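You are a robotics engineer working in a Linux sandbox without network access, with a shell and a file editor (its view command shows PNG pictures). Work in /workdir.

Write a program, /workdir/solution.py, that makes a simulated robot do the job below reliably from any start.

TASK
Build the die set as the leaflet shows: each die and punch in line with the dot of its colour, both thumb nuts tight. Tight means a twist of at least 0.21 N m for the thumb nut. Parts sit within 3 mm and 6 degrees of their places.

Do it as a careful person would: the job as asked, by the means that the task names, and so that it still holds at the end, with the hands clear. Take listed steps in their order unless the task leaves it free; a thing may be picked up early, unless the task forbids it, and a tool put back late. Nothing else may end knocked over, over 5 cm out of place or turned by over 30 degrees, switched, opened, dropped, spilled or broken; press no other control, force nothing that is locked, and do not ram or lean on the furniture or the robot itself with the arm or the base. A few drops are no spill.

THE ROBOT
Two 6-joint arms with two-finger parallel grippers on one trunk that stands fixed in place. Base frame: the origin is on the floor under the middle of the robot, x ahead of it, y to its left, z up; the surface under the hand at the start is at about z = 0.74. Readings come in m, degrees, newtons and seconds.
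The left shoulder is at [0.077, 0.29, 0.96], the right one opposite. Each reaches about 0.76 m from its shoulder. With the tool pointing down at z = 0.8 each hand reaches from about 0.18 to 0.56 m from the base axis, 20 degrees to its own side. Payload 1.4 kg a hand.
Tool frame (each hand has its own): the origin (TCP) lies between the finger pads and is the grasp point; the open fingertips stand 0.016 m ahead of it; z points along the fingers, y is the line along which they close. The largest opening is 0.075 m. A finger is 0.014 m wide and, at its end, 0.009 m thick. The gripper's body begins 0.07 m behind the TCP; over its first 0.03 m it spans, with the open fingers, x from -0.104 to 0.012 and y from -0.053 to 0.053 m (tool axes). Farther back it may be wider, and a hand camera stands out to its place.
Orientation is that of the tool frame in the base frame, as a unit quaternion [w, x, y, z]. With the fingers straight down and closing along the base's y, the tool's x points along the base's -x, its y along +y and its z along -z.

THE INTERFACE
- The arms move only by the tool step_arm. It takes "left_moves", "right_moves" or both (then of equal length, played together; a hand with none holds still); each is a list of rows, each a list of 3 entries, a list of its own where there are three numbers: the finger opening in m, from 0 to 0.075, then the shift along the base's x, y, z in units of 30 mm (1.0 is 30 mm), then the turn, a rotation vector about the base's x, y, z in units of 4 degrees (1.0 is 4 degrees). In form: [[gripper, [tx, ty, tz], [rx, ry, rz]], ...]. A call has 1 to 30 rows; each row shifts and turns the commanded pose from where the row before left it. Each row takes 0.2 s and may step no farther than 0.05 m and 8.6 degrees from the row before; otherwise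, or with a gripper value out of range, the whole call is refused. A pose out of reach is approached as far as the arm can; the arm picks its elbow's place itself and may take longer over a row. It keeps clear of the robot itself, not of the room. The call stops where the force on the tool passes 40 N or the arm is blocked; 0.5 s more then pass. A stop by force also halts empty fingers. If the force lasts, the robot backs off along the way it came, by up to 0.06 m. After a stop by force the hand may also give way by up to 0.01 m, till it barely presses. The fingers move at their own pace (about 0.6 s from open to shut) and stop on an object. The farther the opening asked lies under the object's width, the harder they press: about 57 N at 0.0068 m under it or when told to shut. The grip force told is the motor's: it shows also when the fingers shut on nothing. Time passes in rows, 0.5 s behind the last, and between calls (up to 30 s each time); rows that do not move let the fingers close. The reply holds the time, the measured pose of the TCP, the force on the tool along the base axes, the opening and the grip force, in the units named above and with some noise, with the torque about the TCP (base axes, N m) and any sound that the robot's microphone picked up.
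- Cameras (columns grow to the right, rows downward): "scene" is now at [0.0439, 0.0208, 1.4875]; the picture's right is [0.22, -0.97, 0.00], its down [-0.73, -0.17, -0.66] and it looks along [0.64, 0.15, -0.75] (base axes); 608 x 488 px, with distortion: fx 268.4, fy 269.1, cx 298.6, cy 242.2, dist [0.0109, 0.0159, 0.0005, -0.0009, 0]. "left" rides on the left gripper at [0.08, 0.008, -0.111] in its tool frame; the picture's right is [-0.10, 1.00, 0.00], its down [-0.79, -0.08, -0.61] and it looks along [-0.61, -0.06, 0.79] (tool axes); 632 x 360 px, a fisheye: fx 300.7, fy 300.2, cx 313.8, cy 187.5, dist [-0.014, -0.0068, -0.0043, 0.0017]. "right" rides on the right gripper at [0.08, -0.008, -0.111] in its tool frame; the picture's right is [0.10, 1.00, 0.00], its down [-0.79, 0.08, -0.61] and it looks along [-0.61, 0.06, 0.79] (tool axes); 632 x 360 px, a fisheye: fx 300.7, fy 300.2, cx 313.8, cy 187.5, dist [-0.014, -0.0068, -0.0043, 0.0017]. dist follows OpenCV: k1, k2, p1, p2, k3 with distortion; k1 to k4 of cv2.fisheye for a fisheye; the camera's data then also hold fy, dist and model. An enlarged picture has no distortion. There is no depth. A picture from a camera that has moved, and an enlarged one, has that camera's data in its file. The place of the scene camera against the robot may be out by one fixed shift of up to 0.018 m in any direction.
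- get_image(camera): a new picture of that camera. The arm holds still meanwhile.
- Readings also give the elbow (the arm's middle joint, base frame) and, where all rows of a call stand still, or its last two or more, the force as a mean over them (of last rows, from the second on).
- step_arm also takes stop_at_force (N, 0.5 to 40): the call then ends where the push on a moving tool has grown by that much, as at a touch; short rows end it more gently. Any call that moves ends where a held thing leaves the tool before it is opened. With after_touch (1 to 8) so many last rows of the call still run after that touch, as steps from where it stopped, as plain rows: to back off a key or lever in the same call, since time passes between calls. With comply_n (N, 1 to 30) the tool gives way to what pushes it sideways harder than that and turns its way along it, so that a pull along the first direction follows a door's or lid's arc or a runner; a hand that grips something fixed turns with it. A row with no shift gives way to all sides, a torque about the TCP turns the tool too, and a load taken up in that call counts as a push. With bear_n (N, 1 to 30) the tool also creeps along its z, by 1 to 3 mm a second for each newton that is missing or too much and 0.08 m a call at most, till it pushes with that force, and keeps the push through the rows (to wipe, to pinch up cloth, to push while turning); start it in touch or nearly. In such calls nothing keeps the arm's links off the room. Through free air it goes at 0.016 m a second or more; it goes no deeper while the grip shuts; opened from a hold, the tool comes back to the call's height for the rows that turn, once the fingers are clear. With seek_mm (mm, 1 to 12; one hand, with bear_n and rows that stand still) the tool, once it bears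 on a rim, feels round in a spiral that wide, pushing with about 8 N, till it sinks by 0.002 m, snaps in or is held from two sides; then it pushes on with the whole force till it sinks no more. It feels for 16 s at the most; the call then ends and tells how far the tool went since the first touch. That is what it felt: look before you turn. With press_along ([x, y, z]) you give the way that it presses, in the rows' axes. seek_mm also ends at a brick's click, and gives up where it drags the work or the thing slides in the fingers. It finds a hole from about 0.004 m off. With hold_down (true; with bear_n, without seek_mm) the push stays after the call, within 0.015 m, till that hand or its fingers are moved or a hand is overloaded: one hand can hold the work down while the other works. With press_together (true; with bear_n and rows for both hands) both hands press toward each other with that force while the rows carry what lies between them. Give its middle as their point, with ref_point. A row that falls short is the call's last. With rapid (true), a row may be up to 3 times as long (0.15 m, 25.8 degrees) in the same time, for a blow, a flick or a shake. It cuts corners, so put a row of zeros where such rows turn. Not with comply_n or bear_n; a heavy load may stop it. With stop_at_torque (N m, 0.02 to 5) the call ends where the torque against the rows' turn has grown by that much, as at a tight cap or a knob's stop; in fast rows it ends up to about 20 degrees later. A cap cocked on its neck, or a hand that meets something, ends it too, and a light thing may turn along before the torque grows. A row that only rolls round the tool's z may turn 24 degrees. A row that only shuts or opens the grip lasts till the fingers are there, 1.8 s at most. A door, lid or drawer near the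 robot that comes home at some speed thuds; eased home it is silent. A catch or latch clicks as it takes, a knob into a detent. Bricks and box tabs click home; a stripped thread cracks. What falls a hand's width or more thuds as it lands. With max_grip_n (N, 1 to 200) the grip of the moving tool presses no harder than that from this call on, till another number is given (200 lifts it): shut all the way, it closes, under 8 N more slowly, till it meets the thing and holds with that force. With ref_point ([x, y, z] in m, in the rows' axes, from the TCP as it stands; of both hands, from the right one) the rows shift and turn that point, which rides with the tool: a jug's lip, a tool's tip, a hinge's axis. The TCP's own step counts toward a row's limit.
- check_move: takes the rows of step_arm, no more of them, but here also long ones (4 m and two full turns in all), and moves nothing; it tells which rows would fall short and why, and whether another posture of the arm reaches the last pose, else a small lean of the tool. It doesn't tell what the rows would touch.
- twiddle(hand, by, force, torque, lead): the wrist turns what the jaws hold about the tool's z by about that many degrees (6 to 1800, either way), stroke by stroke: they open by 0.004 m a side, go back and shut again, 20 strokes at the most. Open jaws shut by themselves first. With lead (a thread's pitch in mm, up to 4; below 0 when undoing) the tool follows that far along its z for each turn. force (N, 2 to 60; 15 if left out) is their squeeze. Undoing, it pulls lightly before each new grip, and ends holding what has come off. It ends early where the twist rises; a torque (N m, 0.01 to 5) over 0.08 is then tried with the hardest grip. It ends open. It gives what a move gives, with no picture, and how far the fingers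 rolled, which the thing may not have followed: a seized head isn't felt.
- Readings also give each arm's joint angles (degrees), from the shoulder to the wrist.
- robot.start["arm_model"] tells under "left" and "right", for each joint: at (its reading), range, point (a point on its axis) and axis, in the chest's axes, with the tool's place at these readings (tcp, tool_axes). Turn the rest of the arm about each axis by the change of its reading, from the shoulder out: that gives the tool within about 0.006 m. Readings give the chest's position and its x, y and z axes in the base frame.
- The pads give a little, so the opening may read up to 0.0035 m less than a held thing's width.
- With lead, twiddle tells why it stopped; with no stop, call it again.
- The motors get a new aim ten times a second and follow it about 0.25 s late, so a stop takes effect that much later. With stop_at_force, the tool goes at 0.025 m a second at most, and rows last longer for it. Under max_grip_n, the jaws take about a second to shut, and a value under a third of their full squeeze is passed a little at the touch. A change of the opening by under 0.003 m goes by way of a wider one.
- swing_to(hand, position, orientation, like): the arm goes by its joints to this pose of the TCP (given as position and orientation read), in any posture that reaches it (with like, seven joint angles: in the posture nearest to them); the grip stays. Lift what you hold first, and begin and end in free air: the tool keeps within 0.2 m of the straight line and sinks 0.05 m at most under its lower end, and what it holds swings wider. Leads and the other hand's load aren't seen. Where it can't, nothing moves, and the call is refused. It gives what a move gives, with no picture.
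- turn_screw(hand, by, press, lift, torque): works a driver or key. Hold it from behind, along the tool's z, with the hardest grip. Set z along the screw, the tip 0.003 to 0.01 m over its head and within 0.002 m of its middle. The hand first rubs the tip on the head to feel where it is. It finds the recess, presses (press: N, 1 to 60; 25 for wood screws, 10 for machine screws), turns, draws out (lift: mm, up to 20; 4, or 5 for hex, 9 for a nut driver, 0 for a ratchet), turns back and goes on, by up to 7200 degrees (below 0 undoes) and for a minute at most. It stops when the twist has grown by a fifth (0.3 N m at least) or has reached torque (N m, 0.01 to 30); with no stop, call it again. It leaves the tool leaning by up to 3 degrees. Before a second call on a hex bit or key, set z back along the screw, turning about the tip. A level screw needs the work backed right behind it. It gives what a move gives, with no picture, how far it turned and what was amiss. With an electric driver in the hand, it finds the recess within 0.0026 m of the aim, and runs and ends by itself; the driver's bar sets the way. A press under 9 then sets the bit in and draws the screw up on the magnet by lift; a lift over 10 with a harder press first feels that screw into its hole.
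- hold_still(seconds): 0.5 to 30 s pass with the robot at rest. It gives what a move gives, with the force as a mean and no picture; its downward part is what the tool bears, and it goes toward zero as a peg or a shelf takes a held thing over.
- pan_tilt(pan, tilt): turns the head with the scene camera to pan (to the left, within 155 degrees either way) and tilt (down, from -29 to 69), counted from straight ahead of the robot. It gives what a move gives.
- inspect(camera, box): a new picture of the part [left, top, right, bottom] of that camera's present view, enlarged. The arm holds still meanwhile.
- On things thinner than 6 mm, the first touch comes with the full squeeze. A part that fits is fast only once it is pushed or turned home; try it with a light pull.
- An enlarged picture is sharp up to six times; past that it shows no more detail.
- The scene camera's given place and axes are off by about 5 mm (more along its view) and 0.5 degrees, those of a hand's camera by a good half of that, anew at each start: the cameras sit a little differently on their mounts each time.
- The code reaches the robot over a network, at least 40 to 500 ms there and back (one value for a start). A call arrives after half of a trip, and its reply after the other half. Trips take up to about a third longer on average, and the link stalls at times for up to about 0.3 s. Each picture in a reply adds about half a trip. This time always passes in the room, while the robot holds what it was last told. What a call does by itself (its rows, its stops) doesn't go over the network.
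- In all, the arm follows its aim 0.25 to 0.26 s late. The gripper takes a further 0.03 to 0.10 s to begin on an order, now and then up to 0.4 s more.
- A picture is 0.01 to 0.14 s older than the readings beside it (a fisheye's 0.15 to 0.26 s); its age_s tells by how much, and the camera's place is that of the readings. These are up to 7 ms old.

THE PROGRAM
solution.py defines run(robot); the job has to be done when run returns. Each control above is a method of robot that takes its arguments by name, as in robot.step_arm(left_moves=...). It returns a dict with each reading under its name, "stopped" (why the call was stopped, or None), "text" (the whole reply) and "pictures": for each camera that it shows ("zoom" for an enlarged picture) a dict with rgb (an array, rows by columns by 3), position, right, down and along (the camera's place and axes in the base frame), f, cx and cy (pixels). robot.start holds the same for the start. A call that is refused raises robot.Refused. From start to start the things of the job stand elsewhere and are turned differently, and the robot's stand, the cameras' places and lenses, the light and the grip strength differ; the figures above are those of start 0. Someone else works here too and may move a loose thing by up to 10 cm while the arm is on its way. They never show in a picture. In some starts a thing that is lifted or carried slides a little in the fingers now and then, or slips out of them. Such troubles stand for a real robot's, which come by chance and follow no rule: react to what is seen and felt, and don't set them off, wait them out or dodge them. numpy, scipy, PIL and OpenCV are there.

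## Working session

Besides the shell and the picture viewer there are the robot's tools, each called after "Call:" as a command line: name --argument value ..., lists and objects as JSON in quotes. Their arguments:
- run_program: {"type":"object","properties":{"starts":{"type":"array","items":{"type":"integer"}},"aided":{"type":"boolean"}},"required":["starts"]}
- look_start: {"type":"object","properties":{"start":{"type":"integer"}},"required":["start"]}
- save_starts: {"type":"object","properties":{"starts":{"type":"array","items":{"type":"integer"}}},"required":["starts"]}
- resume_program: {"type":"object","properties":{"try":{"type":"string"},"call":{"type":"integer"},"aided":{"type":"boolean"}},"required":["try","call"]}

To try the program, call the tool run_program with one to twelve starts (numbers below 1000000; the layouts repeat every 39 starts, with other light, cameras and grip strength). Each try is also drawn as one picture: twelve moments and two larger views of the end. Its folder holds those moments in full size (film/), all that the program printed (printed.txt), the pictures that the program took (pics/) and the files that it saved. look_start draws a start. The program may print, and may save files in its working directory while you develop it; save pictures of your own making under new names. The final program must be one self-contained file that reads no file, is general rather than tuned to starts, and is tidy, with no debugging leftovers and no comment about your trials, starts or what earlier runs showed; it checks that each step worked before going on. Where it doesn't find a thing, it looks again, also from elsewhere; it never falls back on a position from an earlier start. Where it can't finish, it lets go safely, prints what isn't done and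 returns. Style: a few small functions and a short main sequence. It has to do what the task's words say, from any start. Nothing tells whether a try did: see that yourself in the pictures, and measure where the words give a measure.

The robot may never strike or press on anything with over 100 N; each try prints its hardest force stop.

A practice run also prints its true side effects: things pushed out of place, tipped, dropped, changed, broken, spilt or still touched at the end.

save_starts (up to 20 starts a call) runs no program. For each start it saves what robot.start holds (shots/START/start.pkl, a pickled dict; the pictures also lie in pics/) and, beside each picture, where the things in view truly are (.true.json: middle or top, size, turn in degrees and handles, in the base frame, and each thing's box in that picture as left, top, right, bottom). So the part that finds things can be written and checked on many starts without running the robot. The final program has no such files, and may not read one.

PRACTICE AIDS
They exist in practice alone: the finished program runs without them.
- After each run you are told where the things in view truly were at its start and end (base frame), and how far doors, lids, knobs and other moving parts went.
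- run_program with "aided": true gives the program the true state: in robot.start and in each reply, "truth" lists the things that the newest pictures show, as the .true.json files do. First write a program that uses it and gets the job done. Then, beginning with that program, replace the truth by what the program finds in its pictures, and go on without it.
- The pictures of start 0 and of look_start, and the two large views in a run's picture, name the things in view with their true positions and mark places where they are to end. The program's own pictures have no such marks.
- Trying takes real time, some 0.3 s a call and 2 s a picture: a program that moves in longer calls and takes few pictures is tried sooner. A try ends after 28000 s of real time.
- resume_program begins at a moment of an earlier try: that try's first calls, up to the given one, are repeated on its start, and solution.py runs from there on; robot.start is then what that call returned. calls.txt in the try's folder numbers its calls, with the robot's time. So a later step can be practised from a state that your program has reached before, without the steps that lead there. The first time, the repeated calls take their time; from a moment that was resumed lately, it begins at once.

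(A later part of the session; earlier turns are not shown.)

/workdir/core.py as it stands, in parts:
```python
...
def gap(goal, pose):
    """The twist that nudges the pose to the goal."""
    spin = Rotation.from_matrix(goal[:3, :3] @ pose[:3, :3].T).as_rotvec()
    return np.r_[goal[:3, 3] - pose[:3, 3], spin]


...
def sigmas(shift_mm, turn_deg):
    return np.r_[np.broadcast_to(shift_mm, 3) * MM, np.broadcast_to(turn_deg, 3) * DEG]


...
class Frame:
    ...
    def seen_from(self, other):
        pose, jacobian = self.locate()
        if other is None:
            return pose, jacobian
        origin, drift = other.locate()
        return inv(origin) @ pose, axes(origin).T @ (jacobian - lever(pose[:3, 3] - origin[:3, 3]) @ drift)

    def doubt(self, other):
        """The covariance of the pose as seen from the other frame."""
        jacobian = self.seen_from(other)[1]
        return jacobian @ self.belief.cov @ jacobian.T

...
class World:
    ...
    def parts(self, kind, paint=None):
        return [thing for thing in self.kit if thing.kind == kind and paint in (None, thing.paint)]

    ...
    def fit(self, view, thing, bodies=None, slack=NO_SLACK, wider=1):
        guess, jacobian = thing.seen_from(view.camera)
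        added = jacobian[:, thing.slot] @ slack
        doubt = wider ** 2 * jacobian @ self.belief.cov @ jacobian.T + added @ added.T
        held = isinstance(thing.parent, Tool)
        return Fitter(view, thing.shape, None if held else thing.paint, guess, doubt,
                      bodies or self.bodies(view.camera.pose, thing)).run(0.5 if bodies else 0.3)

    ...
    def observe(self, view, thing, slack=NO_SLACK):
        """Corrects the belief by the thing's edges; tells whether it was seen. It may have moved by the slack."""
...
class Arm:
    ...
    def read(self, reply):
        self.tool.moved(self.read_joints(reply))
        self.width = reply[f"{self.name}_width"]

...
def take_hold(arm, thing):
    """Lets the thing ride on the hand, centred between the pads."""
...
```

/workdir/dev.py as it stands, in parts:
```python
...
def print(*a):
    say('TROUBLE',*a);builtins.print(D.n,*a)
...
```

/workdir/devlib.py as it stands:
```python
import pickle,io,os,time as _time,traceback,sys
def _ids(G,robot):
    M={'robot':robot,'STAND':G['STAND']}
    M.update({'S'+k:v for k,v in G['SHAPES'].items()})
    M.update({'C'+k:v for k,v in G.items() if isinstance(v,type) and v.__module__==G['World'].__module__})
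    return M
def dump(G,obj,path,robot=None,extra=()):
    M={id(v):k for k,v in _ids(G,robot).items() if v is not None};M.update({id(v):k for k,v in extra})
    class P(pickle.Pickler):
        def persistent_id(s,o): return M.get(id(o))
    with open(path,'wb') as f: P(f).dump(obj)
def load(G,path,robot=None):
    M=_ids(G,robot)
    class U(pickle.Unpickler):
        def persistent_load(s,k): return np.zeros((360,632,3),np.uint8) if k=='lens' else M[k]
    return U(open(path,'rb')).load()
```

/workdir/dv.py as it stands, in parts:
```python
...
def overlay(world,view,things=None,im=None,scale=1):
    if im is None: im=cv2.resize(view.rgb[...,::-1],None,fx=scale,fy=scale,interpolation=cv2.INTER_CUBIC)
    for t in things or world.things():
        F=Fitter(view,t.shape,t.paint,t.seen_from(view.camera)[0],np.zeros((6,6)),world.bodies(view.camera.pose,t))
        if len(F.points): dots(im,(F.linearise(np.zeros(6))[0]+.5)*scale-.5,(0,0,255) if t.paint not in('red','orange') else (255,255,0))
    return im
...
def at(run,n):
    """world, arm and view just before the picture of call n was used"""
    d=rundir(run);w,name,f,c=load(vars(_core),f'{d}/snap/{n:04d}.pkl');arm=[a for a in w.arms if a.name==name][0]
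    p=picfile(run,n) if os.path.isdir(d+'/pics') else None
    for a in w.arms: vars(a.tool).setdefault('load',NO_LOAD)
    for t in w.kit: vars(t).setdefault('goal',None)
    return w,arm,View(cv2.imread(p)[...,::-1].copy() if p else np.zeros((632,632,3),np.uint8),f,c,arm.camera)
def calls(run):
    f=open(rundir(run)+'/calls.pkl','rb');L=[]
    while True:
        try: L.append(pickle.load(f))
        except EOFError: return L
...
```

```bash
cd /workdir && cat src/20_shapes.py src/30_belief.py && cat dv.py | head -90 && cat t_tmp.py
```

```text
# ---------------------------------------------------------------- shapes (given in mm)

class Solid:
    """A convex body: its corners, its bounding planes and points on its skin."""

    def __init__(self, corners_mm):
        self.corners = np.array(corners_mm, float) * MM
        self.hull = ConvexHull(self.corners)
        planes = np.unique(self.hull.equations.round(6), axis=0)
        self.planes = np.resize(planes, (max(16, len(planes)), 4))

    def skin(self, spacing):
        points = []
        for a, b, c in self.corners[self.hull.simplices]:
            steps = int(max(norm(a - b), norm(b - c), norm(c - a)) / spacing) + 1
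            u, v = np.array([(i, j) for i in range(steps + 1) for j in range(steps + 1 - i)]).T / steps
            points.append(a + np.outer(u, b - a) + np.outer(v, c - a))
        points = np.vstack([self.corners] + points)
        return points[np.unique((points / spacing).round(), axis=0, return_index=True)[1]]


def box(xs, ys, zs):
    return Solid(list(product(xs, ys, zs)))


def ring(radius, z, x=0, y=0, count=28):
    """Points round a level circle and their tangents."""
    angles = (np.arange(count) + 0.5) * 2 * np.pi / count
    cos, sin = np.cos(angles), np.sin(angles)
    return np.c_[x + radius * cos, y + radius * sin, z + 0 * cos] * MM, np.c_[-sin, cos, 0 * cos]


def line(start, end):
    """Points along a straight edge and their tangents."""
    start, end = np.array(start, float), np.array(end, float)
    count = int(np.clip(norm(end - start) / 3, 6, 30))
    along = (np.arange(count)[:, None] + 0.5) / count
    return (start + along * (end - start)) * MM, np.tile((end - start) / norm(end - start), (count, 1))


def rim(half_x, half_y, z, corner=7):
    """The four sides of a level rectangle with rounded corners."""
    x, y = half_x - corner, half_y - corner
    return ([line((-x, s * half_y, z), (x, s * half_y, z)) for s in (-1, 1)]
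            + [line((s * half_x, -y, z), (s * half_x, y, z)) for s in (-1, 1)])


Drum = namedtuple("Drum", "radius foot top x", defaults=[0])


class Shape:
    """The solids and edges of a thing, about the middle of its foot. The first solid bears its paint.

    A profile lists (radius, z) of a turned part, from the top outward and down; its inner corners are edges.
    """

    def __init__(self, solids=(), drums=(), edges=(), painted=None, profiles=()):
        self.drums, self.edges, self.profiles = drums, list(edges), [np.array(profile, float) for profile in profiles]
        self.solids = list(solids) + [
            Solid(np.vstack([ring(d.radius, z, d.x, count=12)[0] for z in (d.foot, d.top)]) / MM) for d in drums]
        self.corners = np.vstack([solid.corners for solid in self.solids])
        self.height = self.corners[:, Z].max()
        if painted is None:
            size = np.ptp(self.solids[0].corners, axis=0)
            painted = self.solids[0].skin(size.min() / 4)
            painted = painted[painted[:, Z] > size[Z] - MM] if size[Y] > 50 * MM else painted
        self.painted = np.random.default_rng(0).permutation(painted)[:120]

    @cached_property
    def skin(self):
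        return np.vstack([solid.skin(5 * MM) for solid in self.solids])

    def outline(self, eye):
        """Points, tangents and edge numbers of the edges, with the drums' flanks as seen from the eye."""
        edges = list(self.edges)
        for profile in self.profiles:
            for before, corner, after in zip(profile, profile[1:], profile[2:]):
                points, tangents = ring(*corner)
                sight = np.c_[(np.cross(tangents, [0, 0, 1]) * (eye - points)).sum(1), eye[Z] - points[:, Z]]
                shown = np.any([sight @ [-dz, dr] > 0 for dr, dz in (corner - before, after - corner)], axis=0)
                edges.append((points[shown], tangents[shown]))
        for d in self.drums:
            x, y = eye[X] / MM - d.x, eye[Y] / MM
            for side in (-1, 1) if np.hypot(x, y) > 1.5 * d.radius else ():
                angle = np.arctan2(y, x) + side * np.arccos(d.radius / np.hypot(x, y))
                flank = d.x + d.radius * np.cos(angle), d.radius * np.sin(angle)
                edges.append(line((*flank, d.foot + 1), (*flank, d.top - 1)))
        numbers = np.concatenate([np.full(len(points), i) for i, (points, _) in enumerate(edges)])
        return np.vstack([e[0] for e in edges]), np.vstack([e[1] for e in edges]), numbers


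STATIONS, PILLARS, DOT_ROW = (-37.5, -12.5, 12.5, 37.5), (-63, 63), -31
HOLDER_SEATS = list(product((-60, -20, 20, 60), (-22, 22)))
BASE_TOP, STUD_TOP, HOLDER_TOP, RAIL_TOP = 24, 128, 58, 12


def plate(thickness, punch_holes):
    holes = [ring(7.4, thickness, x) for x in PILLARS] + [ring(r, thickness, x, count=16) for x, r in punch_holes]
    return Shape([box((-80, 80), (-21, 21), (0, thickness))],
                 edges=rim(79.6, 20.6, thickness) + rim(80, 21, 0.3) + holes)


def sleeve(height, radius):
    return Shape(drums=[Drum(radius, 0, height)], edges=[ring(7, height), ring(7, 0)],
                 profiles=[[(0, height), (10.6, height), (11, height - 0.4), (11, 0.3), (10.7, 0)]])


def leaflet_border(margin):
    """Points that lie the margin outside the leaflet's foot and its lower sides."""
    y = 211 + margin
    return np.vstack([line((-2 - margin, -y, 3), (-2 - margin, y, 3))[0]]
                     + [line((4, side, 13), (58, side, 101))[0] for side in (-y, y)])


SHAPES = {
    "base": Shape([box((-85, 85), (-40, 40), (0, BASE_TOP))],
                  [Drum(r, foot, top, x) for x in PILLARS for r, foot, top in ((6, BASE_TOP, 107), (4, 109, STUD_TOP))],
                  rim(84.5, 39.5, BASE_TOP) + [ring(3, STUD_TOP, x, count=12) for x in PILLARS]
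                  + [ring(r, BASE_TOP, x, y, 16) for x in STATIONS for r, y in ((8.4, 0), (6, DOT_ROW))]),
    "holder": Shape([box((-82, 82), (-40, 40), (0, HOLDER_TOP))],
                    edges=rim(81.6, 39.6, HOLDER_TOP) + rim(82, 40, 2)),
    "rack": Shape([box((x - 6, x + 6), (-105, 105), (0, RAIL_TOP)) for x in (-50, 50)],
                  edges=[line((x, -100, z), (x, 100, z)) for x in (-56, -44, 44, 56) for z in (0, RAIL_TOP)]),
    "leaflet": Shape([Solid([(x, y, z) for x, z in ((0, 0), (-2, 3), (154, 259), (200, 0)) for y in (-211, 211)])],
                     edges=[line((-2, -205, 3), (-2, 205, 3))]
                     + [line((-2, y, 3), (76, y, 131)) for y in (-211, 211)], painted=leaflet_border(9)),
    "die": Shape(drums=[Drum(9.5, 12, 24), Drum(7, 0, 12)], edges=[ring(5, 24, count=20)],
                 profiles=[[(0, 24), (9, 24), (9.5, 23.5), (9.5, 12.2), (7, 12)], [(7, 12), (7, 1), (6.1, 0), (0, 0)]]),
    "punch": Shape(drums=[Drum(7.5, 51, 61), Drum(4, 0, 51)],
                   profiles=[[(0, 61), (6.45, 61), (7.5, 60), (7.5, 51.1), (4, 51)], [(4, 51), (4, 0), (0, 0)]]),
    "spacer": sleeve(16, 11),
    "spring": sleeve(32, 10.7),
    "nut": Shape(drums=[Drum(15, 6, 16), Drum(9.4, 0, 6)], edges=[ring(4.9, 16, count=16)],
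                 profiles=[[(0, 16), (14, 16), (15, 15), (15, 6.5), (14, 6)], [(9.4, 6), (9.4, 0.5), (8.9, 0)]]),
    "stripper plate": plate(8, [(x, 4.8) for x in STATIONS]),
    "punch plate": plate(10, [(x, 4.8) for x in STATIONS]),
    "top plate": plate(12, []),
}


@cache
def finger(side, opening):
    """How one finger looks in the tool frame, as two solids, for an opening in mm."""
    def section(z, back, front, thickness):
        return [(x, side * (opening / 2 + y), z) for x in (back, front) for y in (0, thickness)]

    return [Solid(section(16.5, -7, 6.5, 6) + section(-12, -31, 10, 10)),
            Solid(section(-12, -31, 10, 10) + section(-32, -54, 11, 18) + section(-64, -104, 12, 27))]


FINGER_STEPS = [  # the room that a finger takes up, as blocks: x from and to, thickness, z from and to
    (-7, 7, 9, 4, 16.5), (-32, 7.5, 10, -13, 4.5), (-51, 9.5, 18, -33, -13), (-79, 9.5, 24, -42, -33),
    (-96, 10, 26.5, -64, -42)]
PALM = Solid([(x, side * y, z) for x, y in ((10.5, 24), (4, 36), (-13, 49.5), (-77, 49.5), (-97, 28))
              for side in (-1, 1) for z in (-100, -68 if x > -90 else -74)])
SLIDE = box((-76, -12), (-49.5, 49.5), (-70, -63))
FINGER_OUTLINES = Shape([PALM], edges=[
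    line(*[(x, side * (37.5 + y), z) for x, y, z in ends]) for side in (-1, 1) for ends in (
        [(4, 0, 16.6), (-5, 0, 16.6)], [(-8, 0, 14.5), (-26, 0, -6.5)], [(6.8, 2.4, 12.5), (10, 4.6, -13)])])


# ---------------------------------------------------------------- what is believed, and how surely

class Belief:
    """A Kalman filter over the errors of all frames."""
    SIZE = 220

    def __init__(self):
        self.mean, self.cov, self.used = np.zeros(self.SIZE), np.zeros((self.SIZE, self.SIZE)), 0

    def add(self, spread, mean=0.0):
        slot = slice(self.used, self.used + len(spread))
        self.used += len(spread)
        self.mean[slot], self.cov[slot, slot] = mean, np.diag(np.square(spread))
        return slot

    def fade(self, slot, keep, spread):
        """Keeps a share of some errors, and adds new doubt to them."""
        self.mean[slot] *= keep
        self.cov[slot] *= np.reshape(keep, (-1, 1))
        self.cov[:, slot] *= keep
        self.cov[slot, slot] += np.diag(np.square(spread))

    def learn(self, jacobian, information, pull):
        """Takes in a measurement of jacobian @ error, given in information form."""
        cross = self.cov @ jacobian.T
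        gain = cross @ inv(np.eye(len(pull)) + information @ jacobian @ cross)
        self.mean += gain @ pull
        self.cov -= gain @ information @ cross.T
        self.cov = (self.cov + self.cov.T) / 2


class Frame:
    """An uncertain pose that rides on another one, or stands in the robot's base frame."""

    def __init__(self, belief, parent=None, local=np.eye(4), spread=np.zeros(6)):
        self.belief, self.parent, self.local, self.slot = belief, parent, local, belief.add(spread)

    def locate(self):
        """The pose in the base frame, and how it depends on the errors."""
        above, jacobian = self.parent.locate() if self.parent else (np.eye(4), np.zeros((6, Belief.SIZE)))
        pose = above @ nudge(self.local, self.belief.mean[self.slot])
        jacobian = lever(pose[:3, 3] - above[:3, 3]) @ jacobian
        jacobian[:, self.slot] += axes(above)
        return pose, jacobian

    @property
    def pose(self):
        return self.locate()[0]

    def seen_from(self, other):
        pose, jacobian = self.locate()
        if other is None:
            return pose, jacobian
        origin, drift = other.locate()
        return inv(origin) @ pose, axes(origin).T @ (jacobian - lever(pose[:3, 3] - origin[:3, 3]) @ drift)

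    def doubt(self, other):
        """The covariance of the pose as seen from the other frame."""
        jacobian = self.seen_from(other)[1]
        return jacobian @ self.belief.cov @ jacobian.T

    def put(self, parent, local, spread):
        """Forgets what was known and starts from this pose."""
        self.parent, self.local = parent, local
        self.belief.fade(self.slot, np.zeros(6), spread)

    def slack(self, spread, pivot=np.zeros(3)):
        """Twists, as columns, by which the frame may have moved about a point in its parent's frame."""
        return lever(self.seen_from(self.parent)[0][:3, 3] - pivot) * spread

    def loosen(self, slack):
        self.belief.cov[self.slot, self.slot] += slack @ slack.T

    def hand_to(self, parent):
        """Lets the frame ride on another parent from now on, keeping what is known."""
        self.local, jacobian = self.seen_from(parent)
        self.parent, change = parent, np.eye(Belief.SIZE)
        change[self.slot] = jacobian
        self.belief.mean[self.slot] = 0
        self.belief.cov = change @ self.belief.cov @ change.T

    def pin(self, other, points, axis, value, spread):
        """Takes in that these points of the frame have that coordinate in the other frame."""
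        pose, jacobian = self.seen_from(other)
        places = carry(pose, np.array(points, float))
        rows = np.array([lever(place - pose[:3, 3])[axis] for place in places]) @ jacobian
        self.belief.learn(rows, np.eye(len(rows)) / spread ** 2, (value - places[:, axis]) / spread ** 2)


class Thing(Frame):
    def __init__(self, belief, kind, paint=None):
        super().__init__(belief)
        self.kind, self.paint, self.shape = kind, paint, SHAPES[kind]
        self.found, self.fitted, self.tight, self.mishaps, self.goal = False, False, False, 0, None

    def __str__(self):
        return f"{self.paint} {self.kind}"


NO_LOAD = (0.0, np.zeros(3))


class Tool(Frame):
    """A hand's true TCP: the joints as read, plus their offsets, play, sag and a wandering rest."""
    WANDER = 0.13 * DEG

    def __init__(self, belief, side, q):
        super().__init__(belief, spread=sigmas(3, 0.6))
        self.side, self.q, self.way, self.load = side, q, np.zeros(6), NO_LOAD
        self.offset = belief.add(np.full(6, 2.0 * DEG))
        self.play = belief.add(np.full(6, 0.12 * DEG), -0.2 * DEG)
        self.sag = belief.add(np.array([0, 0.1, 0.1, 0.2, 0.2, 0.2]) * DEG, np.array([0, 0, 0, 0.25, 0, 0]) * DEG)
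        self.wander = belief.add(np.full(6, self.WANDER))

    def moved(self, q):
        step = q - self.q
        self.q, self.way = q, np.clip(self.way + step / (0.25 * DEG), -1, 1)
        keep = np.exp(-(np.abs(step) + 0.3 * np.abs(step).max()) / 0.35)
        self.belief.fade(self.wander, keep, self.WANDER * np.sqrt(1 - keep ** 2))

    def torques(self, q):
        frames = links(self.side, q)
        return gravity_torques(self.side, frames) + load_torques(self.side, frames, *self.load)

    def locate(self, q=None, way=None):
        q, way = (self.q, self.way) if q is None else (q, way)
        terms = ((self.offset, 1), (self.wander, 1), (self.play, way), (self.sag, self.torques(q)))
        frames = links(self.side, q + sum(self.belief.mean[slot] * by for slot, by in terms))
        root = shift(*SHOULDER * [1, self.side, 1])
        pose = nudge(root, self.belief.mean[self.slot]) @ inv(root) @ frames[-1]
        jacobian, twists = np.zeros((6, Belief.SIZE)), joint_twists(self.side, frames)
        jacobian[:, self.slot] = lever(pose[:3, 3] - root[:3, 3])
        for slot, by in terms:
            jacobian[:, slot] = twists * by
        return pose, jacobian

    def rough_joints(self, poses):
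        """About what the joints read with the tool truly at these poses."""
        root, mean = shift(*SHOULDER * [1, self.side, 1]), self.belief.mean
        return joints_for(self.side, root @ inv(nudge(root, mean[self.slot])) @ poses) - mean[self.offset]

    def exact_joints(self, pose, way):
        """What the joints read with the tool truly at the pose, when they came there that way."""
        aim = self.rough_joints(pose)
        return 2 * aim - self.rough_joints(self.locate(aim, way)[0])

from core import *
import pickle,time,glob,sys
np.set_printoptions(precision=3,suppress=True,linewidth=200)
def dots(im,uv,col,r=8):
    for u in uv:
        if np.all(np.abs(u)<1e4): cv2.circle(im,tuple(np.round(u*16).astype(int)),r,col,-1,cv2.LINE_AA,4)
def overlay(world,view,things=None,im=None,scale=1):
    if im is None: im=cv2.resize(view.rgb[...,::-1],None,fx=scale,fy=scale,interpolation=cv2.INTER_CUBIC)
    for t in things or world.things():
        F=Fitter(view,t.shape,t.paint,t.seen_from(view.camera)[0],np.zeros((6,6)),world.bodies(view.camera.pose,t))
        if len(F.points): dots(im,(F.linearise(np.zeros(6))[0]+.5)*scale-.5,(0,0,255) if t.paint not in('red','orange') else (255,255,0))
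    return im
def offsets(world,view,t,span=3):
    """per edge: mean offset in mm (outward for rings) and held share, at the believed pose"""
    T=t.seen_from(view.camera)[0];F=Fitter(view,t.shape,t.paint,T,np.zeros((6,6)),world.bodies(view.camera.pose,t))
    if len(F.points)<5: return {}
    P,_,N=t.shape.outline(inv(T)[:3,3]);N=N[F.visible(T,P)]
    px,n,J=F.linearise(np.zeros(6));tg,s=view.edges_near(px,n,span);o=((tg-px)*n).sum(1)
    out=np.cross(F.tangents,[0,0,1.]);flank=norm(out,axis=1)<.5;out[flank]=F.points[flank]*[1,1,0]
    for k in np.unique(N):
        m=N==k
        if np.ptp(F.tangents[m],axis=0).max()<1e-6 and not flank[m][0]: out[m]*=np.sign(out[m][0]@F.points[m][0])
    out/=norm(out,axis=1,keepdims=True)+1e-9;g=(J[:,:3]*(out@T[:3,:3].T)).sum(1)/1000
    return {int(k):(np.median((o/g)[(N==k)&(s>3)]),((N==k)&(s>3)).sum()/(N==k).sum(),np.median(np.abs(o/g-np.median((o/g)[(N==k)&(s>3)]))[(N==k)&(s>3)])) for k in np.unique(N) if ((N==k)&(s>3)).sum()>2}
def survey_log(run):
    L=pickle.load(open(run+'/log.pkl','rb'))
    Zs=[r['pictures']['zoom'] for n,k,r in L if n=='inspect' and k['camera']=='scene']
    p=[r['pictures']['scene'] for n,k,r in L if n=='get_image'][0]
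    K=np.array([[p['f'],0,p['cx']],[0,p['fy'],p['cy']],[0,0,1]]);K2=K.copy();K2[1,1]=p['f']
    w=World();w.head.put(None,camera_pose(p),sigmas(10,.5))
    v0=View(cv2.undistort(p['rgb'],K,np.array(p['dist']),None,K2),p['f'],(p['cx'],p['cy']),w.head);w.set_bench(v0)
    v=mosaic(Zs,w.head);w.find_leaflet(v)
    return w,v,v0,L
exec(open('/workdir/devlib.py').read())
import core as _core
def rundir(r): return sorted(glob.glob(f'/workdir/runs/{r}*'),key=len)[0]
def at(run,n):
    """world, arm and view just before the picture of call n was used"""
    d=rundir(run);w,name,f,c=load(vars(_core),f'{d}/snap/{n:04d}.pkl');arm=[a for a in w.arms if a.name==name][0]
    p=picfile(run,n) if os.path.isdir(d+'/pics') else None
    for a in w.arms: vars(a.tool).setdefault('load',NO_LOAD)
    for t in w.kit: vars(t).setdefault('goal',None)
    return w,arm,View(cv2.imread(p)[...,::-1].copy() if p else np.zeros((632,632,3),np.uint8),f,c,arm.camera)
def calls(run):
    f=open(rundir(run)+'/calls.pkl','rb');L=[]
    while True:
        try: L.append(pickle.load(f))
        except EOFError: return L
def sheet(run,ns,out='tmp/a.png',cols=3,size=500,raw=False,after=True):
    ims=[]
    for n in ns:
        w,arm,v=at(run,n)
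        if after and not raw:
            for t in sorted(w.things(),key=lambda t:t is not arm.held): w.observe(v,t)
        im=v.rgb[...,::-1].copy() if raw else overlay(w,v)
        im=cv2.resize(im,(size,size),interpolation=cv2.INTER_AREA)[::-1,::-1].copy();cv2.putText(im,str(n),(5,20),0,.6,(255,255,255),2);ims.append(im)
    while len(ims)%cols: ims.append(0*ims[0])
    cv2.imwrite(out,np.vstack([np.hstack(ims[i:i+cols]) for i in range(0,len(ims),cols)]))
def picfile(run,n):
    ns=[c[0] for c in calls(run) if c[1]=='inspect'];P=sorted(glob.glob(rundir(run)+'/pics/*_zoom.png'),key=lambda p:int(p.split('/')[-1].split('_')[0]))
    return P[ns.index(n)+len(P)-len(ns)] if len(P)>=len(ns) else P[ns.index(n)]
class _R:
    def __init__(s,st): s.start=st
def true_world(s):
    import os
    f=f'/workdir/tmp/w{s}.pkl'
    if os.path.exists(f):
        w=load(vars(_core),f)
        for t in w.kit: vars(t).setdefault('goal',None);vars(t).setdefault('tight',False)
        return w
    w,v,v0,L=survey_log(f'/workdir/runs/008_start{s}');T=L[0][2]['truth']
    for t in w.kit: w.search(v,t)
    w.find_rack(v);w.arms=[Arm(_R(L[0][2]),w,h) for h in SIDES]
    for t in w.kit:
        m=[0,0,t.shape.height/2];c=carry(t.pose,np.array([m]))[0]
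        M=[np.array(a['centre']) for a in T if a['name']==str(t) or t.kind=='base' and 'base' in a['name']]
        if M:
            e=min(M,key=lambda e:norm(e-c))
            if norm(e-c)<.04:
                for k in(X,Y): t.pin(None,[m],k,e[k],.001)
    for a in w.arms: a.robot=None;a.lens=None
    dump(vars(_core),w,f);return w
def nearest(w,arm,k=3):
    S=w.solids(arm.held);names={id(so):f'{x}#{i}' for x in w.things() for i,so in enumerate(x.shape.solids)};names.update({id(so):n for so,n in zip(FURNITURE+[STAND],['top','wall','sill','stand'])})
    R=[(arm.room(arm.tool.q[None],[x])[0]/MM,names[id(x[0])]) for x in S];return [(round(a,1),b) for a,b in sorted(R)[:k]]
import json,os
def pic(f):
    d=json.load(open(f[:-4]+'.json'));d['rgb']=cv2.imread(f)[...,::-1].copy();return d
def scene_surveys(run):
    """the scene zooms of a run, by picture file"""
from dv import *
np.set_printoptions(precision=1)
w,arm,v=at('032_start1',23);t=w.holder;p=t.seen_from(v.camera)[0];print(w.observe(v,t),gap(t.seen_from(v.camera)[0],p)/sigmas(1,1),w.fit(v,t).score)
w,arm,v=at('032_start14',121);p=arm.held.local;print(see_hold(arm,v),gap(arm.held.seen_from(arm.tool)[0],p)/sigmas(1,1))
w,arm,v=at('032_start16',453);t=w.parts('punch plate')[0];w.observe(v,t);C={c[0]:c for c in calls('032_start16')}
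for n in range(454,458): arm.read(C[n][3])
take_hold(arm,t);arm.read(C[458][3]);v2=at('032_start16',459)[2];v2.camera=arm.camera;p=t.seen_from(arm.tool)[0];print(see_hold(arm,v2),gap(t.seen_from(arm.tool)[0],p)/sigmas(1,1),w.fit(v2,t).score)
cv2.imwrite('tmp/a.png',overlay(w,v2)[::-1,::-1])
def rep(m,t0): h=m.grasp;print(f'{m.cost:.1f} {m.arm.name} tilt {np.degrees(np.arcsin(-h[2,0])):.0f} roll {np.degrees(np.arcsin(h[2,1])):.0f} skew {np.degrees(np.arcsin(h[0,1])):.0f}',h[:3,3]*1000,m.goal.frame,m.goal.pose[:3,3]*1000,f'L{lean(m.goal.pose)/DEG:.0f} {time.time()-t0:.1f}s')
for run,n in(('032_start17',564),('032_start16',446)):
    w,arm,v=at(run,n);t,g=[(t,g) for t,g in steps(w,dict(zip(COLOURS,STATIONS))) if not t.fitted and (t.kind in('nut','punch plate'))][0];t0=time.time();rep(next_move(w,t,g),t0)
```

```bash
cd /workdir && cat > t_tmp.py <<'E'
from dv import *
np.set_printoptions(precision=1)
w,arm,v=at('032_start16',453);t=w.parts('punch plate')[0];w.observe(v,t);C={c[0]:c for c in calls('032_start16')}
for n in range(454,458): arm.read(C[n][3])
take_hold(arm,t);arm.read(C[458][3]);v2=at('032_start16',459)[2];v2.camera=arm.camera;p=t.seen_from(arm.tool)[0]
print(p*[1,1,1,1000]); print(np.sqrt(np.diag(t.doubt(v2.camera)))/sigmas(1,1))
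f=w.fit(v2,t);print(f.score,gap(f.pose,t.seen_from(v2.camera)[0])/sigmas(1,1))
T=t.seen_from(v2.camera)[0];eye=inv(T)[:3,3];print('eye in plate',eye*1000)
a=overlay(w,v2)[::-1,::-1]
for c in (457,458,459):
    tr=[x for x in C[c][3].get('truth',[]) if 'punch plate' in x['name']]
    print(c,tr)
print(t.pose*[1,1,1,1000])
cv2.imwrite('tmp/a.png',a)
E
python t_tmp.py
```

```text
[[  -0.7   -0.    -0.8   10.7]
 [   0.     1.    -0.     0.1]
 [   0.8   -0.    -0.7   18.1]
 [   0.     0.     0.  1000. ]]
[0.7 5.7 5.9 7.2 0.7 2.2]
0.7853961790847177 [ -2.  -17.4 -11.7  16.6  -1.2   0.1]
eye in plate [-138.2    8.8   31.4]
457 [{'name': 'silver punch plate', 'centre': [0.648, 0.589, 0.757], 'size': [0.16, 0.042, 0.01], 'yaw': -123.0, 'tilt': 0, 'foot_top_z': [0.752, 0.762]}]
458 [{'name': 'silver punch plate', 'centre': [0.639, 0.586, 0.78], 'size': [0.16, 0.042, 0.01], 'yaw': -123.0, 'tilt': 3, 'foot_top_z': [0.77, 0.789]}]
459 [{'name': 'silver punch plate', 'centre': [0.639, 0.586, 0.78], 'size': [0.16, 0.042, 0.01], 'yaw': -123.0, 'tilt': 3, 'foot_top_z': [0.771, 0.789]}]
[[   0.5   -0.8    0.   631.9]
 [   0.8    0.5    0.   568.8]
 [  -0.     0.     1.   775.7]
 [   0.     0.     0.  1000. ]]
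```

View /workdir/tmp/a.png

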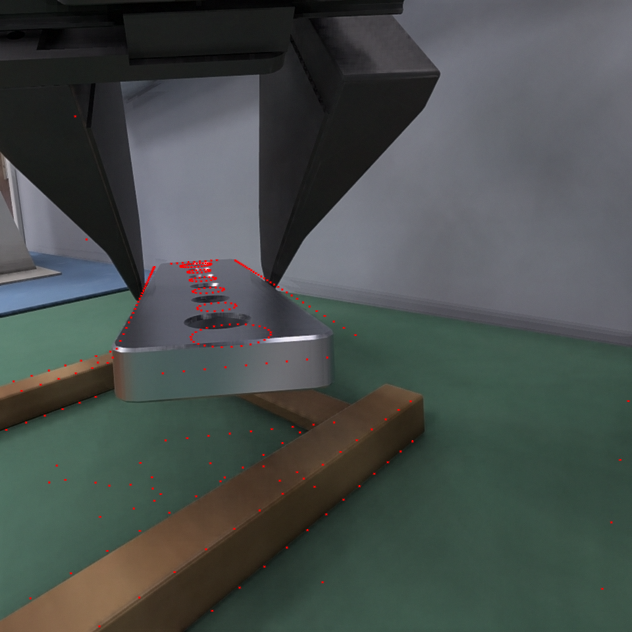

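```bash
cd /workdir && cat src/70_plan.py
```

```text
# ---------------------------------------------------------------- choosing grasps

DOWN = turn(Y, np.pi)
SPINS, FLIPS = turn(Z, np.arange(0, 360, 10) * DEG), turn(Z, np.array([0, np.pi]))
TILTS = np.array([-45, -30, -20, -10, 0, 10, 20, 28, 35, 42, 48, 54]) * DEG
TIP_HEIGHT = {"die": 14.5, "punch": 53, "spacer": 5, "spring": 18, "nut": 7}
HOVER, PICK_GAP, RELEASE_GAP = 30 * MM, 12 * MM, 7 * MM
PINCH = np.array([0, 0, 12]) * MM

# A place for a part, in a frame: it meets its hole or pin `entry` above the pose, and may be let go `drop` above it.
Goal = namedtuple("Goal", "frame pose entry drop")
Move = namedtuple("Move", "cost arm grasp goal")
NO_MOVE = Move(np.inf, None, None, None)


def is_round(thing):
    return not is_flat(thing)


def grip_width(thing, holds=np.eye(4)):
    """The opening that fits the thing; a plate needs more if the tool poses in its frame lie askew."""
    width, skew = np.ptp(thing.shape.solids[0].corners[:, Y]), np.abs(holds[..., X, Y]).max(initial=0)
    return width / np.cos(15 * DEG) if is_round(thing) else (width + 14 * MM * skew) / np.sqrt(1 - skew ** 2)


def symmetries(thing, step):
    return turn(Z, np.arange(0, 360, step if is_round(thing) else 180) * DEG)


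def placed(goal):
    return (goal.frame.pose if goal.frame else np.eye(4)) @ goal.pose


def tilted(tilts):
    """The tool tilted about its closing line, with the lowest corners of its pads level with the origin."""
    corner = 6.5 * MM * np.clip(tilts / (45 * DEG), -1, 1)
    raised = shift(z=(6.5 * MM - np.abs(corner)) * np.abs(np.sin(tilts)))
    return raised @ turn(Y, -tilts) @ DOWN @ shift(0.5 * MM - corner, 0, -16.5 * MM)


def grid(*ranges):
    return np.array(list(product(*ranges)), float).T


def plate_grasps(thing, effort):
    tilts, rolls, offsets, skews = grid(*[
        ((-30, -20, -10, 0, 10, 20, 35), (0, -7, 7), (0, -15, 15, -28, 28), [0]),
        (range(-48, 55, 6), range(-20, 21, 4), range(-72, 73, 9), [0]),
        (range(-48, 55, 6), range(-12, 13, 4), range(-27, 28, 9), (-33, -26, 26, 33))][effort])
    middle = thing.shape.height / 2
    poses = (shift(offsets * MM, 0, middle) @ turn(Z, skews * DEG) @ turn(X, rolls * DEG)
             @ shift(z=min(2 * MM - middle, -3.5 * MM)) @ tilted(tilts * DEG))
    return FLIPS @ poses[:, None], (tilts / 30) ** 2 + (rolls / 5) ** 2 + (offsets / 22) ** 2 + np.abs(skews) / 3


def squared(holds):
    """Tool poses in a plate's frame, once the closing pads have turned the plate square to them."""
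    pinch = shift(*carry(holds, PINCH[None])[..., 0, :].T)
    return pinch @ turn(Z, np.arctan(holds[..., X, Y] / holds[..., Y, Y])) @ inv(pinch) @ holds


def upright_grasps(thing, effort):
    tilts, rolls, offsets = (grid(range(-57, 64, 3), range(-24, 25, 6), [0]) if effort else
                             grid(TILTS / DEG, [0], (0, -3.5, 3.5) if thing.kind == "die" else [0]))
    head, slant = thing.shape.drums[0], np.abs(np.sin(rolls * DEG))
    tips = np.minimum(TIP_HEIGHT[thing.kind] + 25 * slant, head.top - 3.5 - head.radius * slant)
    poses = (turn(Z, (tilts + rolls) % 10 * DEG) @ shift(offsets * MM, 0, tips * MM) @ turn(X, rolls * DEG)
             @ tilted(tilts * DEG))
    return SPINS @ poses[:, None], (tilts / 28) ** 2 + (rolls / 7) ** 2 + np.abs(offsets) * (0.4 + (tilts / 14) ** 2)


def grasps(thing, pose, effort):
    """Tool poses in the thing's frame, each with its variants by symmetry, and their costs; odder ones with effort."""
    if is_flat(thing):
        return plate_grasps(thing, effort)
    if lean(pose) < 30 * DEG:
        return upright_grasps(thing, effort)
    tools, costs = tilted(TILTS), (TILTS / (28 * DEG)) ** 2
    head = carry(pose, thing.shape.solids[0].corners)
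    foot = shift(*head.mean(0)[:2], max(head[:, Z].min() + 2.5 * MM, head.mean(0)[Z] - 7 * MM))
    if lean(pose) > 150 * DEG:
        return inv(pose) @ foot @ SPINS @ tools[:, None], costs
    along = np.arctan2(pose[Y, Z], pose[X, Z]) + np.array([0, np.pi])
    return (inv(pose) @ foot @ turn(Z, along)[:, None] @ tools).reshape(-1, 1, 4, 4), np.tile(costs, 2)


def strain(arm, tools, lift):
    """How near the arm comes to its limits, at these tool poses and the lift above them."""
    worst = 0
    for poses in (tools, up(lift, tools)):
        q = arm.tool.rough_joints(poses)
        spare = np.minimum(q - JOINT_RANGE[:, 0], JOINT_RANGE[:, 1] - q)
        cost = (np.array([4, 4, 12, 4, 4, 4]) * DEG / np.maximum(spare, 1e-6)).sum(-1)
        worst = np.maximum(worst, np.where((spare > 2 * DEG).all(-1), cost, np.inf))
    return worst


def pose_costs(arm, tools, lift, opening, solids, margin=1.2 * MM):
    """The strain, and how near the solids come to the gripper and to its camera's line of sight."""
    costs = strain(arm, tools, lift)
    if solids is None:
        return np.where(carry(tools, PALM.corners)[..., Z].min(-1) > BENCH_Z + margin, costs, np.inf)
    balls, sight = hand_cloud(round(opening / MM)), np.linspace(arm.camera.local[:3, 3], [14 * MM, 0, -6 * MM], 20)
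    some = np.vstack([balls[::12], balls[-12:]])
    for height, cloud, weight in ((0, some, 0), (lift, some, 0), (0, balls, 1)):
        rest = np.isfinite(costs)
        gaps = arm.gaps(up(height, tools[rest]), cloud, solids)
        crowding = (4 * MM / np.maximum(gaps, 1e-6) - 0.16).sum(1)
        costs[rest] += np.where(gaps.min(1) > margin, weight * crowding, np.inf)
    rest = np.isfinite(costs)
    sight_gaps = clearances(carry(tools[rest], sight), np.zeros(len(sight)), solids, 6 * MM).min(1)
    costs[rest] += np.where(sight_gaps > -2 * MM, (6 - sight_gaps / MM) ** 2 / 8, np.inf)
    return costs


def lift_for(world, thing, pose):
    """How far a thing is raised when it is picked: out of its hole, or off its pillar."""
    if thing.kind in ("die", "punch"):
        return max(HOVER, (thing.shape.drums[0].foot + 15) * MM)
    return max(HOVER, (BENCH_Z + (STUD_TOP + 12) * MM - pose[Z, 3]) * is_over(world.base, pose[:3, 3]))


def release_costs(arm, thing, holds, goal, solids, variants, margin):
    """For tool poses in the thing's frame: the cost of each variant at the goal, and the height to let go at."""
    tools = placed(goal) @ variants @ holds[:, None]
    costs, heights = np.full(tools.shape[:2], np.inf), np.zeros(tools.shape[:2])
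    for height in np.linspace(0, goal.drop, 4 if goal.drop and solids else 1):
        rest = costs > 6
        new = pose_costs(arm, up(height, tools[rest]), goal.entry + 15 * MM - height,
                         grip_width(thing, holds) + RELEASE_GAP, solids, margin) + 4 * height / max(goal.drop, MM)
        heights[rest] = np.where(new < costs[rest], height, heights[rest])
        costs[rest] = np.minimum(costs[rest], new)
    return costs, heights


class Picks:
    """The ways to pick a thing from a pose with one arm."""

    def __init__(self, arm, thing, pose, solids, effort=0):
        self.arm, self.thing, self.solids, self.untried = arm, thing, solids, {}
        if arm.held is thing and pose is None:
            self.holds, self.costs = arm.tool.seen_from(thing)[0][None], np.zeros(1)
            return
        pose = up(max(BENCH_Z - carry(pose, thing.shape.corners)[:, Z].min(), 0), pose)
        variants, own = grasps(thing, pose, effort)
        lift, opening = lift_for(arm.world, thing, pose), grip_width(thing, variants) + PICK_GAP
        variety = np.random.default_rng(thing.mishaps).exponential(min(thing.mishaps, 3), len(own))
        costs = pose_costs(arm, pose @ variants, lift, opening, solids) + (own + variety)[:, None]
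        order = [i for i in np.argsort(costs.min(1))[:24] if np.isfinite(costs[i].min())]
        self.holds, self.costs = variants[order, costs[order].argmin(1)], costs[order].min(1)
        if solids:
            self.untried = dict(enumerate(up(lift, pose @ self.holds)))

    def way_cost(self, number):
        """What the narrowness of the way to a grasp adds to its cost."""
        probe = copy(self.arm)
        probe.held, probe.opening = None, grip_width(self.thing, self.holds[number]) + PICK_GAP
        rungs = probe.way_out(probe.tool.rough_joints(self.untried.pop(number)), self.solids)
        room = probe.eased(rungs, self.solids)[1].min()
        return (6 * MM / room) ** 2 if room > 1.5 * MM else np.inf

    def best(self, extras=0, goal=None):
        """The cheapest move, with these extra costs for the grasps."""
        while np.isfinite(costs := self.costs + extras).any():
            number = costs.argmin()
            if number not in self.untried:
                return Move(costs[number], self.arm, self.holds[number], goal)
            self.costs[number] += self.way_cost(number)
        return NO_MOVE

    def to(self, goal, solids):
        if not np.isfinite(self.costs).any():
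            return NO_MOVE
        holds = squared(self.holds) if is_flat(self.thing) else self.holds
        variants = symmetries(self.thing, 5 if goal.frame and solids else 10)
        costs = release_costs(self.arm, self.thing, holds, goal, solids, variants, 2 * MM)[0].min(1)
        if goal.entry:
            costs += (lean(DOWN @ holds) / (22 * DEG)) ** 2
            costs[np.abs(holds[:, Z, Y]) > np.sin(10 * DEG)] = np.inf
        return self.best(costs, goal)


def cheapest(moves):
    return min(moves, key=lambda move: move.cost)


def rest_attitudes(thing):
    """How a thing may be set down. Near the bench the hand cannot turn it by a full quarter; it falls the last bit."""
    if is_flat(thing):
        return turn(Z, np.arange(0, 180, 45) * DEG)
    upright, lying, overturned = ([78], [90], [102]) if thing.kind == "punch" else ([0], [0, 12, 90], [102])
    leans = (upright, lying, overturned)[round(lean(thing.pose) / (90 * DEG))]
    return [turn(Z, yaw * DEG) @ turn(Y, angle * DEG) for angle in leans for yaw in range(0, 360 if angle else 1, 60)]


def rest_stops(world, thing):
    """Free places on the bench, or a plate's on the rack, where the thing can be set down to be picked anew."""
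    spots = carry(world.bench.pose, grid(*(np.arange(-half, half, 30 * MM) for half in world.bench_half), [0]).T)
    spots = spots[world.on_bench(spots, 45 * MM)]
    places = [(shift(*spots.T) @ on_floor(thing.shape, attitude, 0), []) for attitude in rest_attitudes(thing)]
    if is_flat(thing) and world.rack.found:
        places.append((world.rack.pose @ shift(0, np.arange(-72, 73, 12) * MM, RAIL_TOP * MM), world.rack.shape.solids))
    for poses, props in places:
        others = [(solid, pose) for solid, pose in world.solids(thing) if solid not in [STAND, *FURNITURE, *props]]
        points, room = carry(poses, thing.shape.skin[::3]), (20 if is_flat(thing) else 30) * MM
        free = clearances(points, np.zeros(points.shape[1]), others, room).min(1) >= room
        free &= world.on_bench(points, 20 * MM).all(1) & (norm(poses[:, :3, 3] - thing.pose[:3, 3], axis=1) > 30 * MM)
        yield from (Goal(None, pose, 0.0, (7.5 if is_flat(thing) else 3 * (lean(pose) > 0)) * MM) for pose in poses[free])


def free_seats(world, thing):
    """The holder's empty holes, for a die or a punch."""
    taken = [other.pose[:2, 3] for other in world.things() if other is not thing and is_round(other)]
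    for x, y in HOLDER_SEATS if thing.kind in world.seat_rows and world.holder.found else ():
        depth = thing.shape.drums[0].foot * MM
        seat = Goal(world.holder, shift(x * MM, y * MM, HOLDER_TOP * MM - depth), depth, 4 * MM)
        if y * world.seat_rows[thing.kind] > 0 and all(norm(placed(seat)[:2, 3] - at) > 20 * MM for at in taken):
            yield seat


def best_stop(picks, goal, best=NO_MOVE):
    """The move to the stop from which it is easiest to get to the goal, unless the given move is better."""
    def by_way_of(stop, solids):
        first = cheapest(pick.to(stop, solids) for pick in picks)
        if first.cost == np.inf or not goal:
            return first
        second = cheapest(Picks(arm, thing, placed(stop), solids).to(goal, solids) for arm in world.arms)
        return first._replace(cost=first.cost + min(second.cost, 40 + 10 * lean(stop.pose)) + 1)

    thing, world = picks[0].thing, picks[0].arm.world
    rng, middle = np.random.default_rng(thing.mishaps), (thing.pose[:3, 3] + world.base.pose[:3, 3]) / 2
    spots = sorted(rest_stops(world, thing), key=lambda stop: rng.random() * norm(stop.pose[:3, 3] - middle) ** 2)
    stops = [*free_seats(world, thing), *spots[:70]]
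    hopes = sorted((by_way_of(stop, None) for stop in stops), key=lambda move: move.cost)
    for count, hope in enumerate(hopes):
        if hope.cost < best.cost and count < 2 + best.cost / 4:
            best = cheapest([best, by_way_of(hope.goal, picks[0].solids)])
    return best


def next_move(world, thing, goal):
    """The move that takes the thing to its goal, or to a stop on the way there."""
    solids, picks = world.solids(thing), []
    for effort, enough in enumerate((6, 20, np.inf) if is_flat(thing) else (6, np.inf)):
        picks += [Picks(arm, thing, thing.pose, solids, effort) for arm in world.arms]
        if any(pick.best().cost < enough for pick in picks):
            direct = cheapest(pick.to(goal, solids) for pick in picks)
            best = direct if direct.cost < 11 else best_stop(picks, goal, direct)
            if best.cost < np.inf:
                return best
    raise Trouble(f"the {thing} cannot be reached")
```

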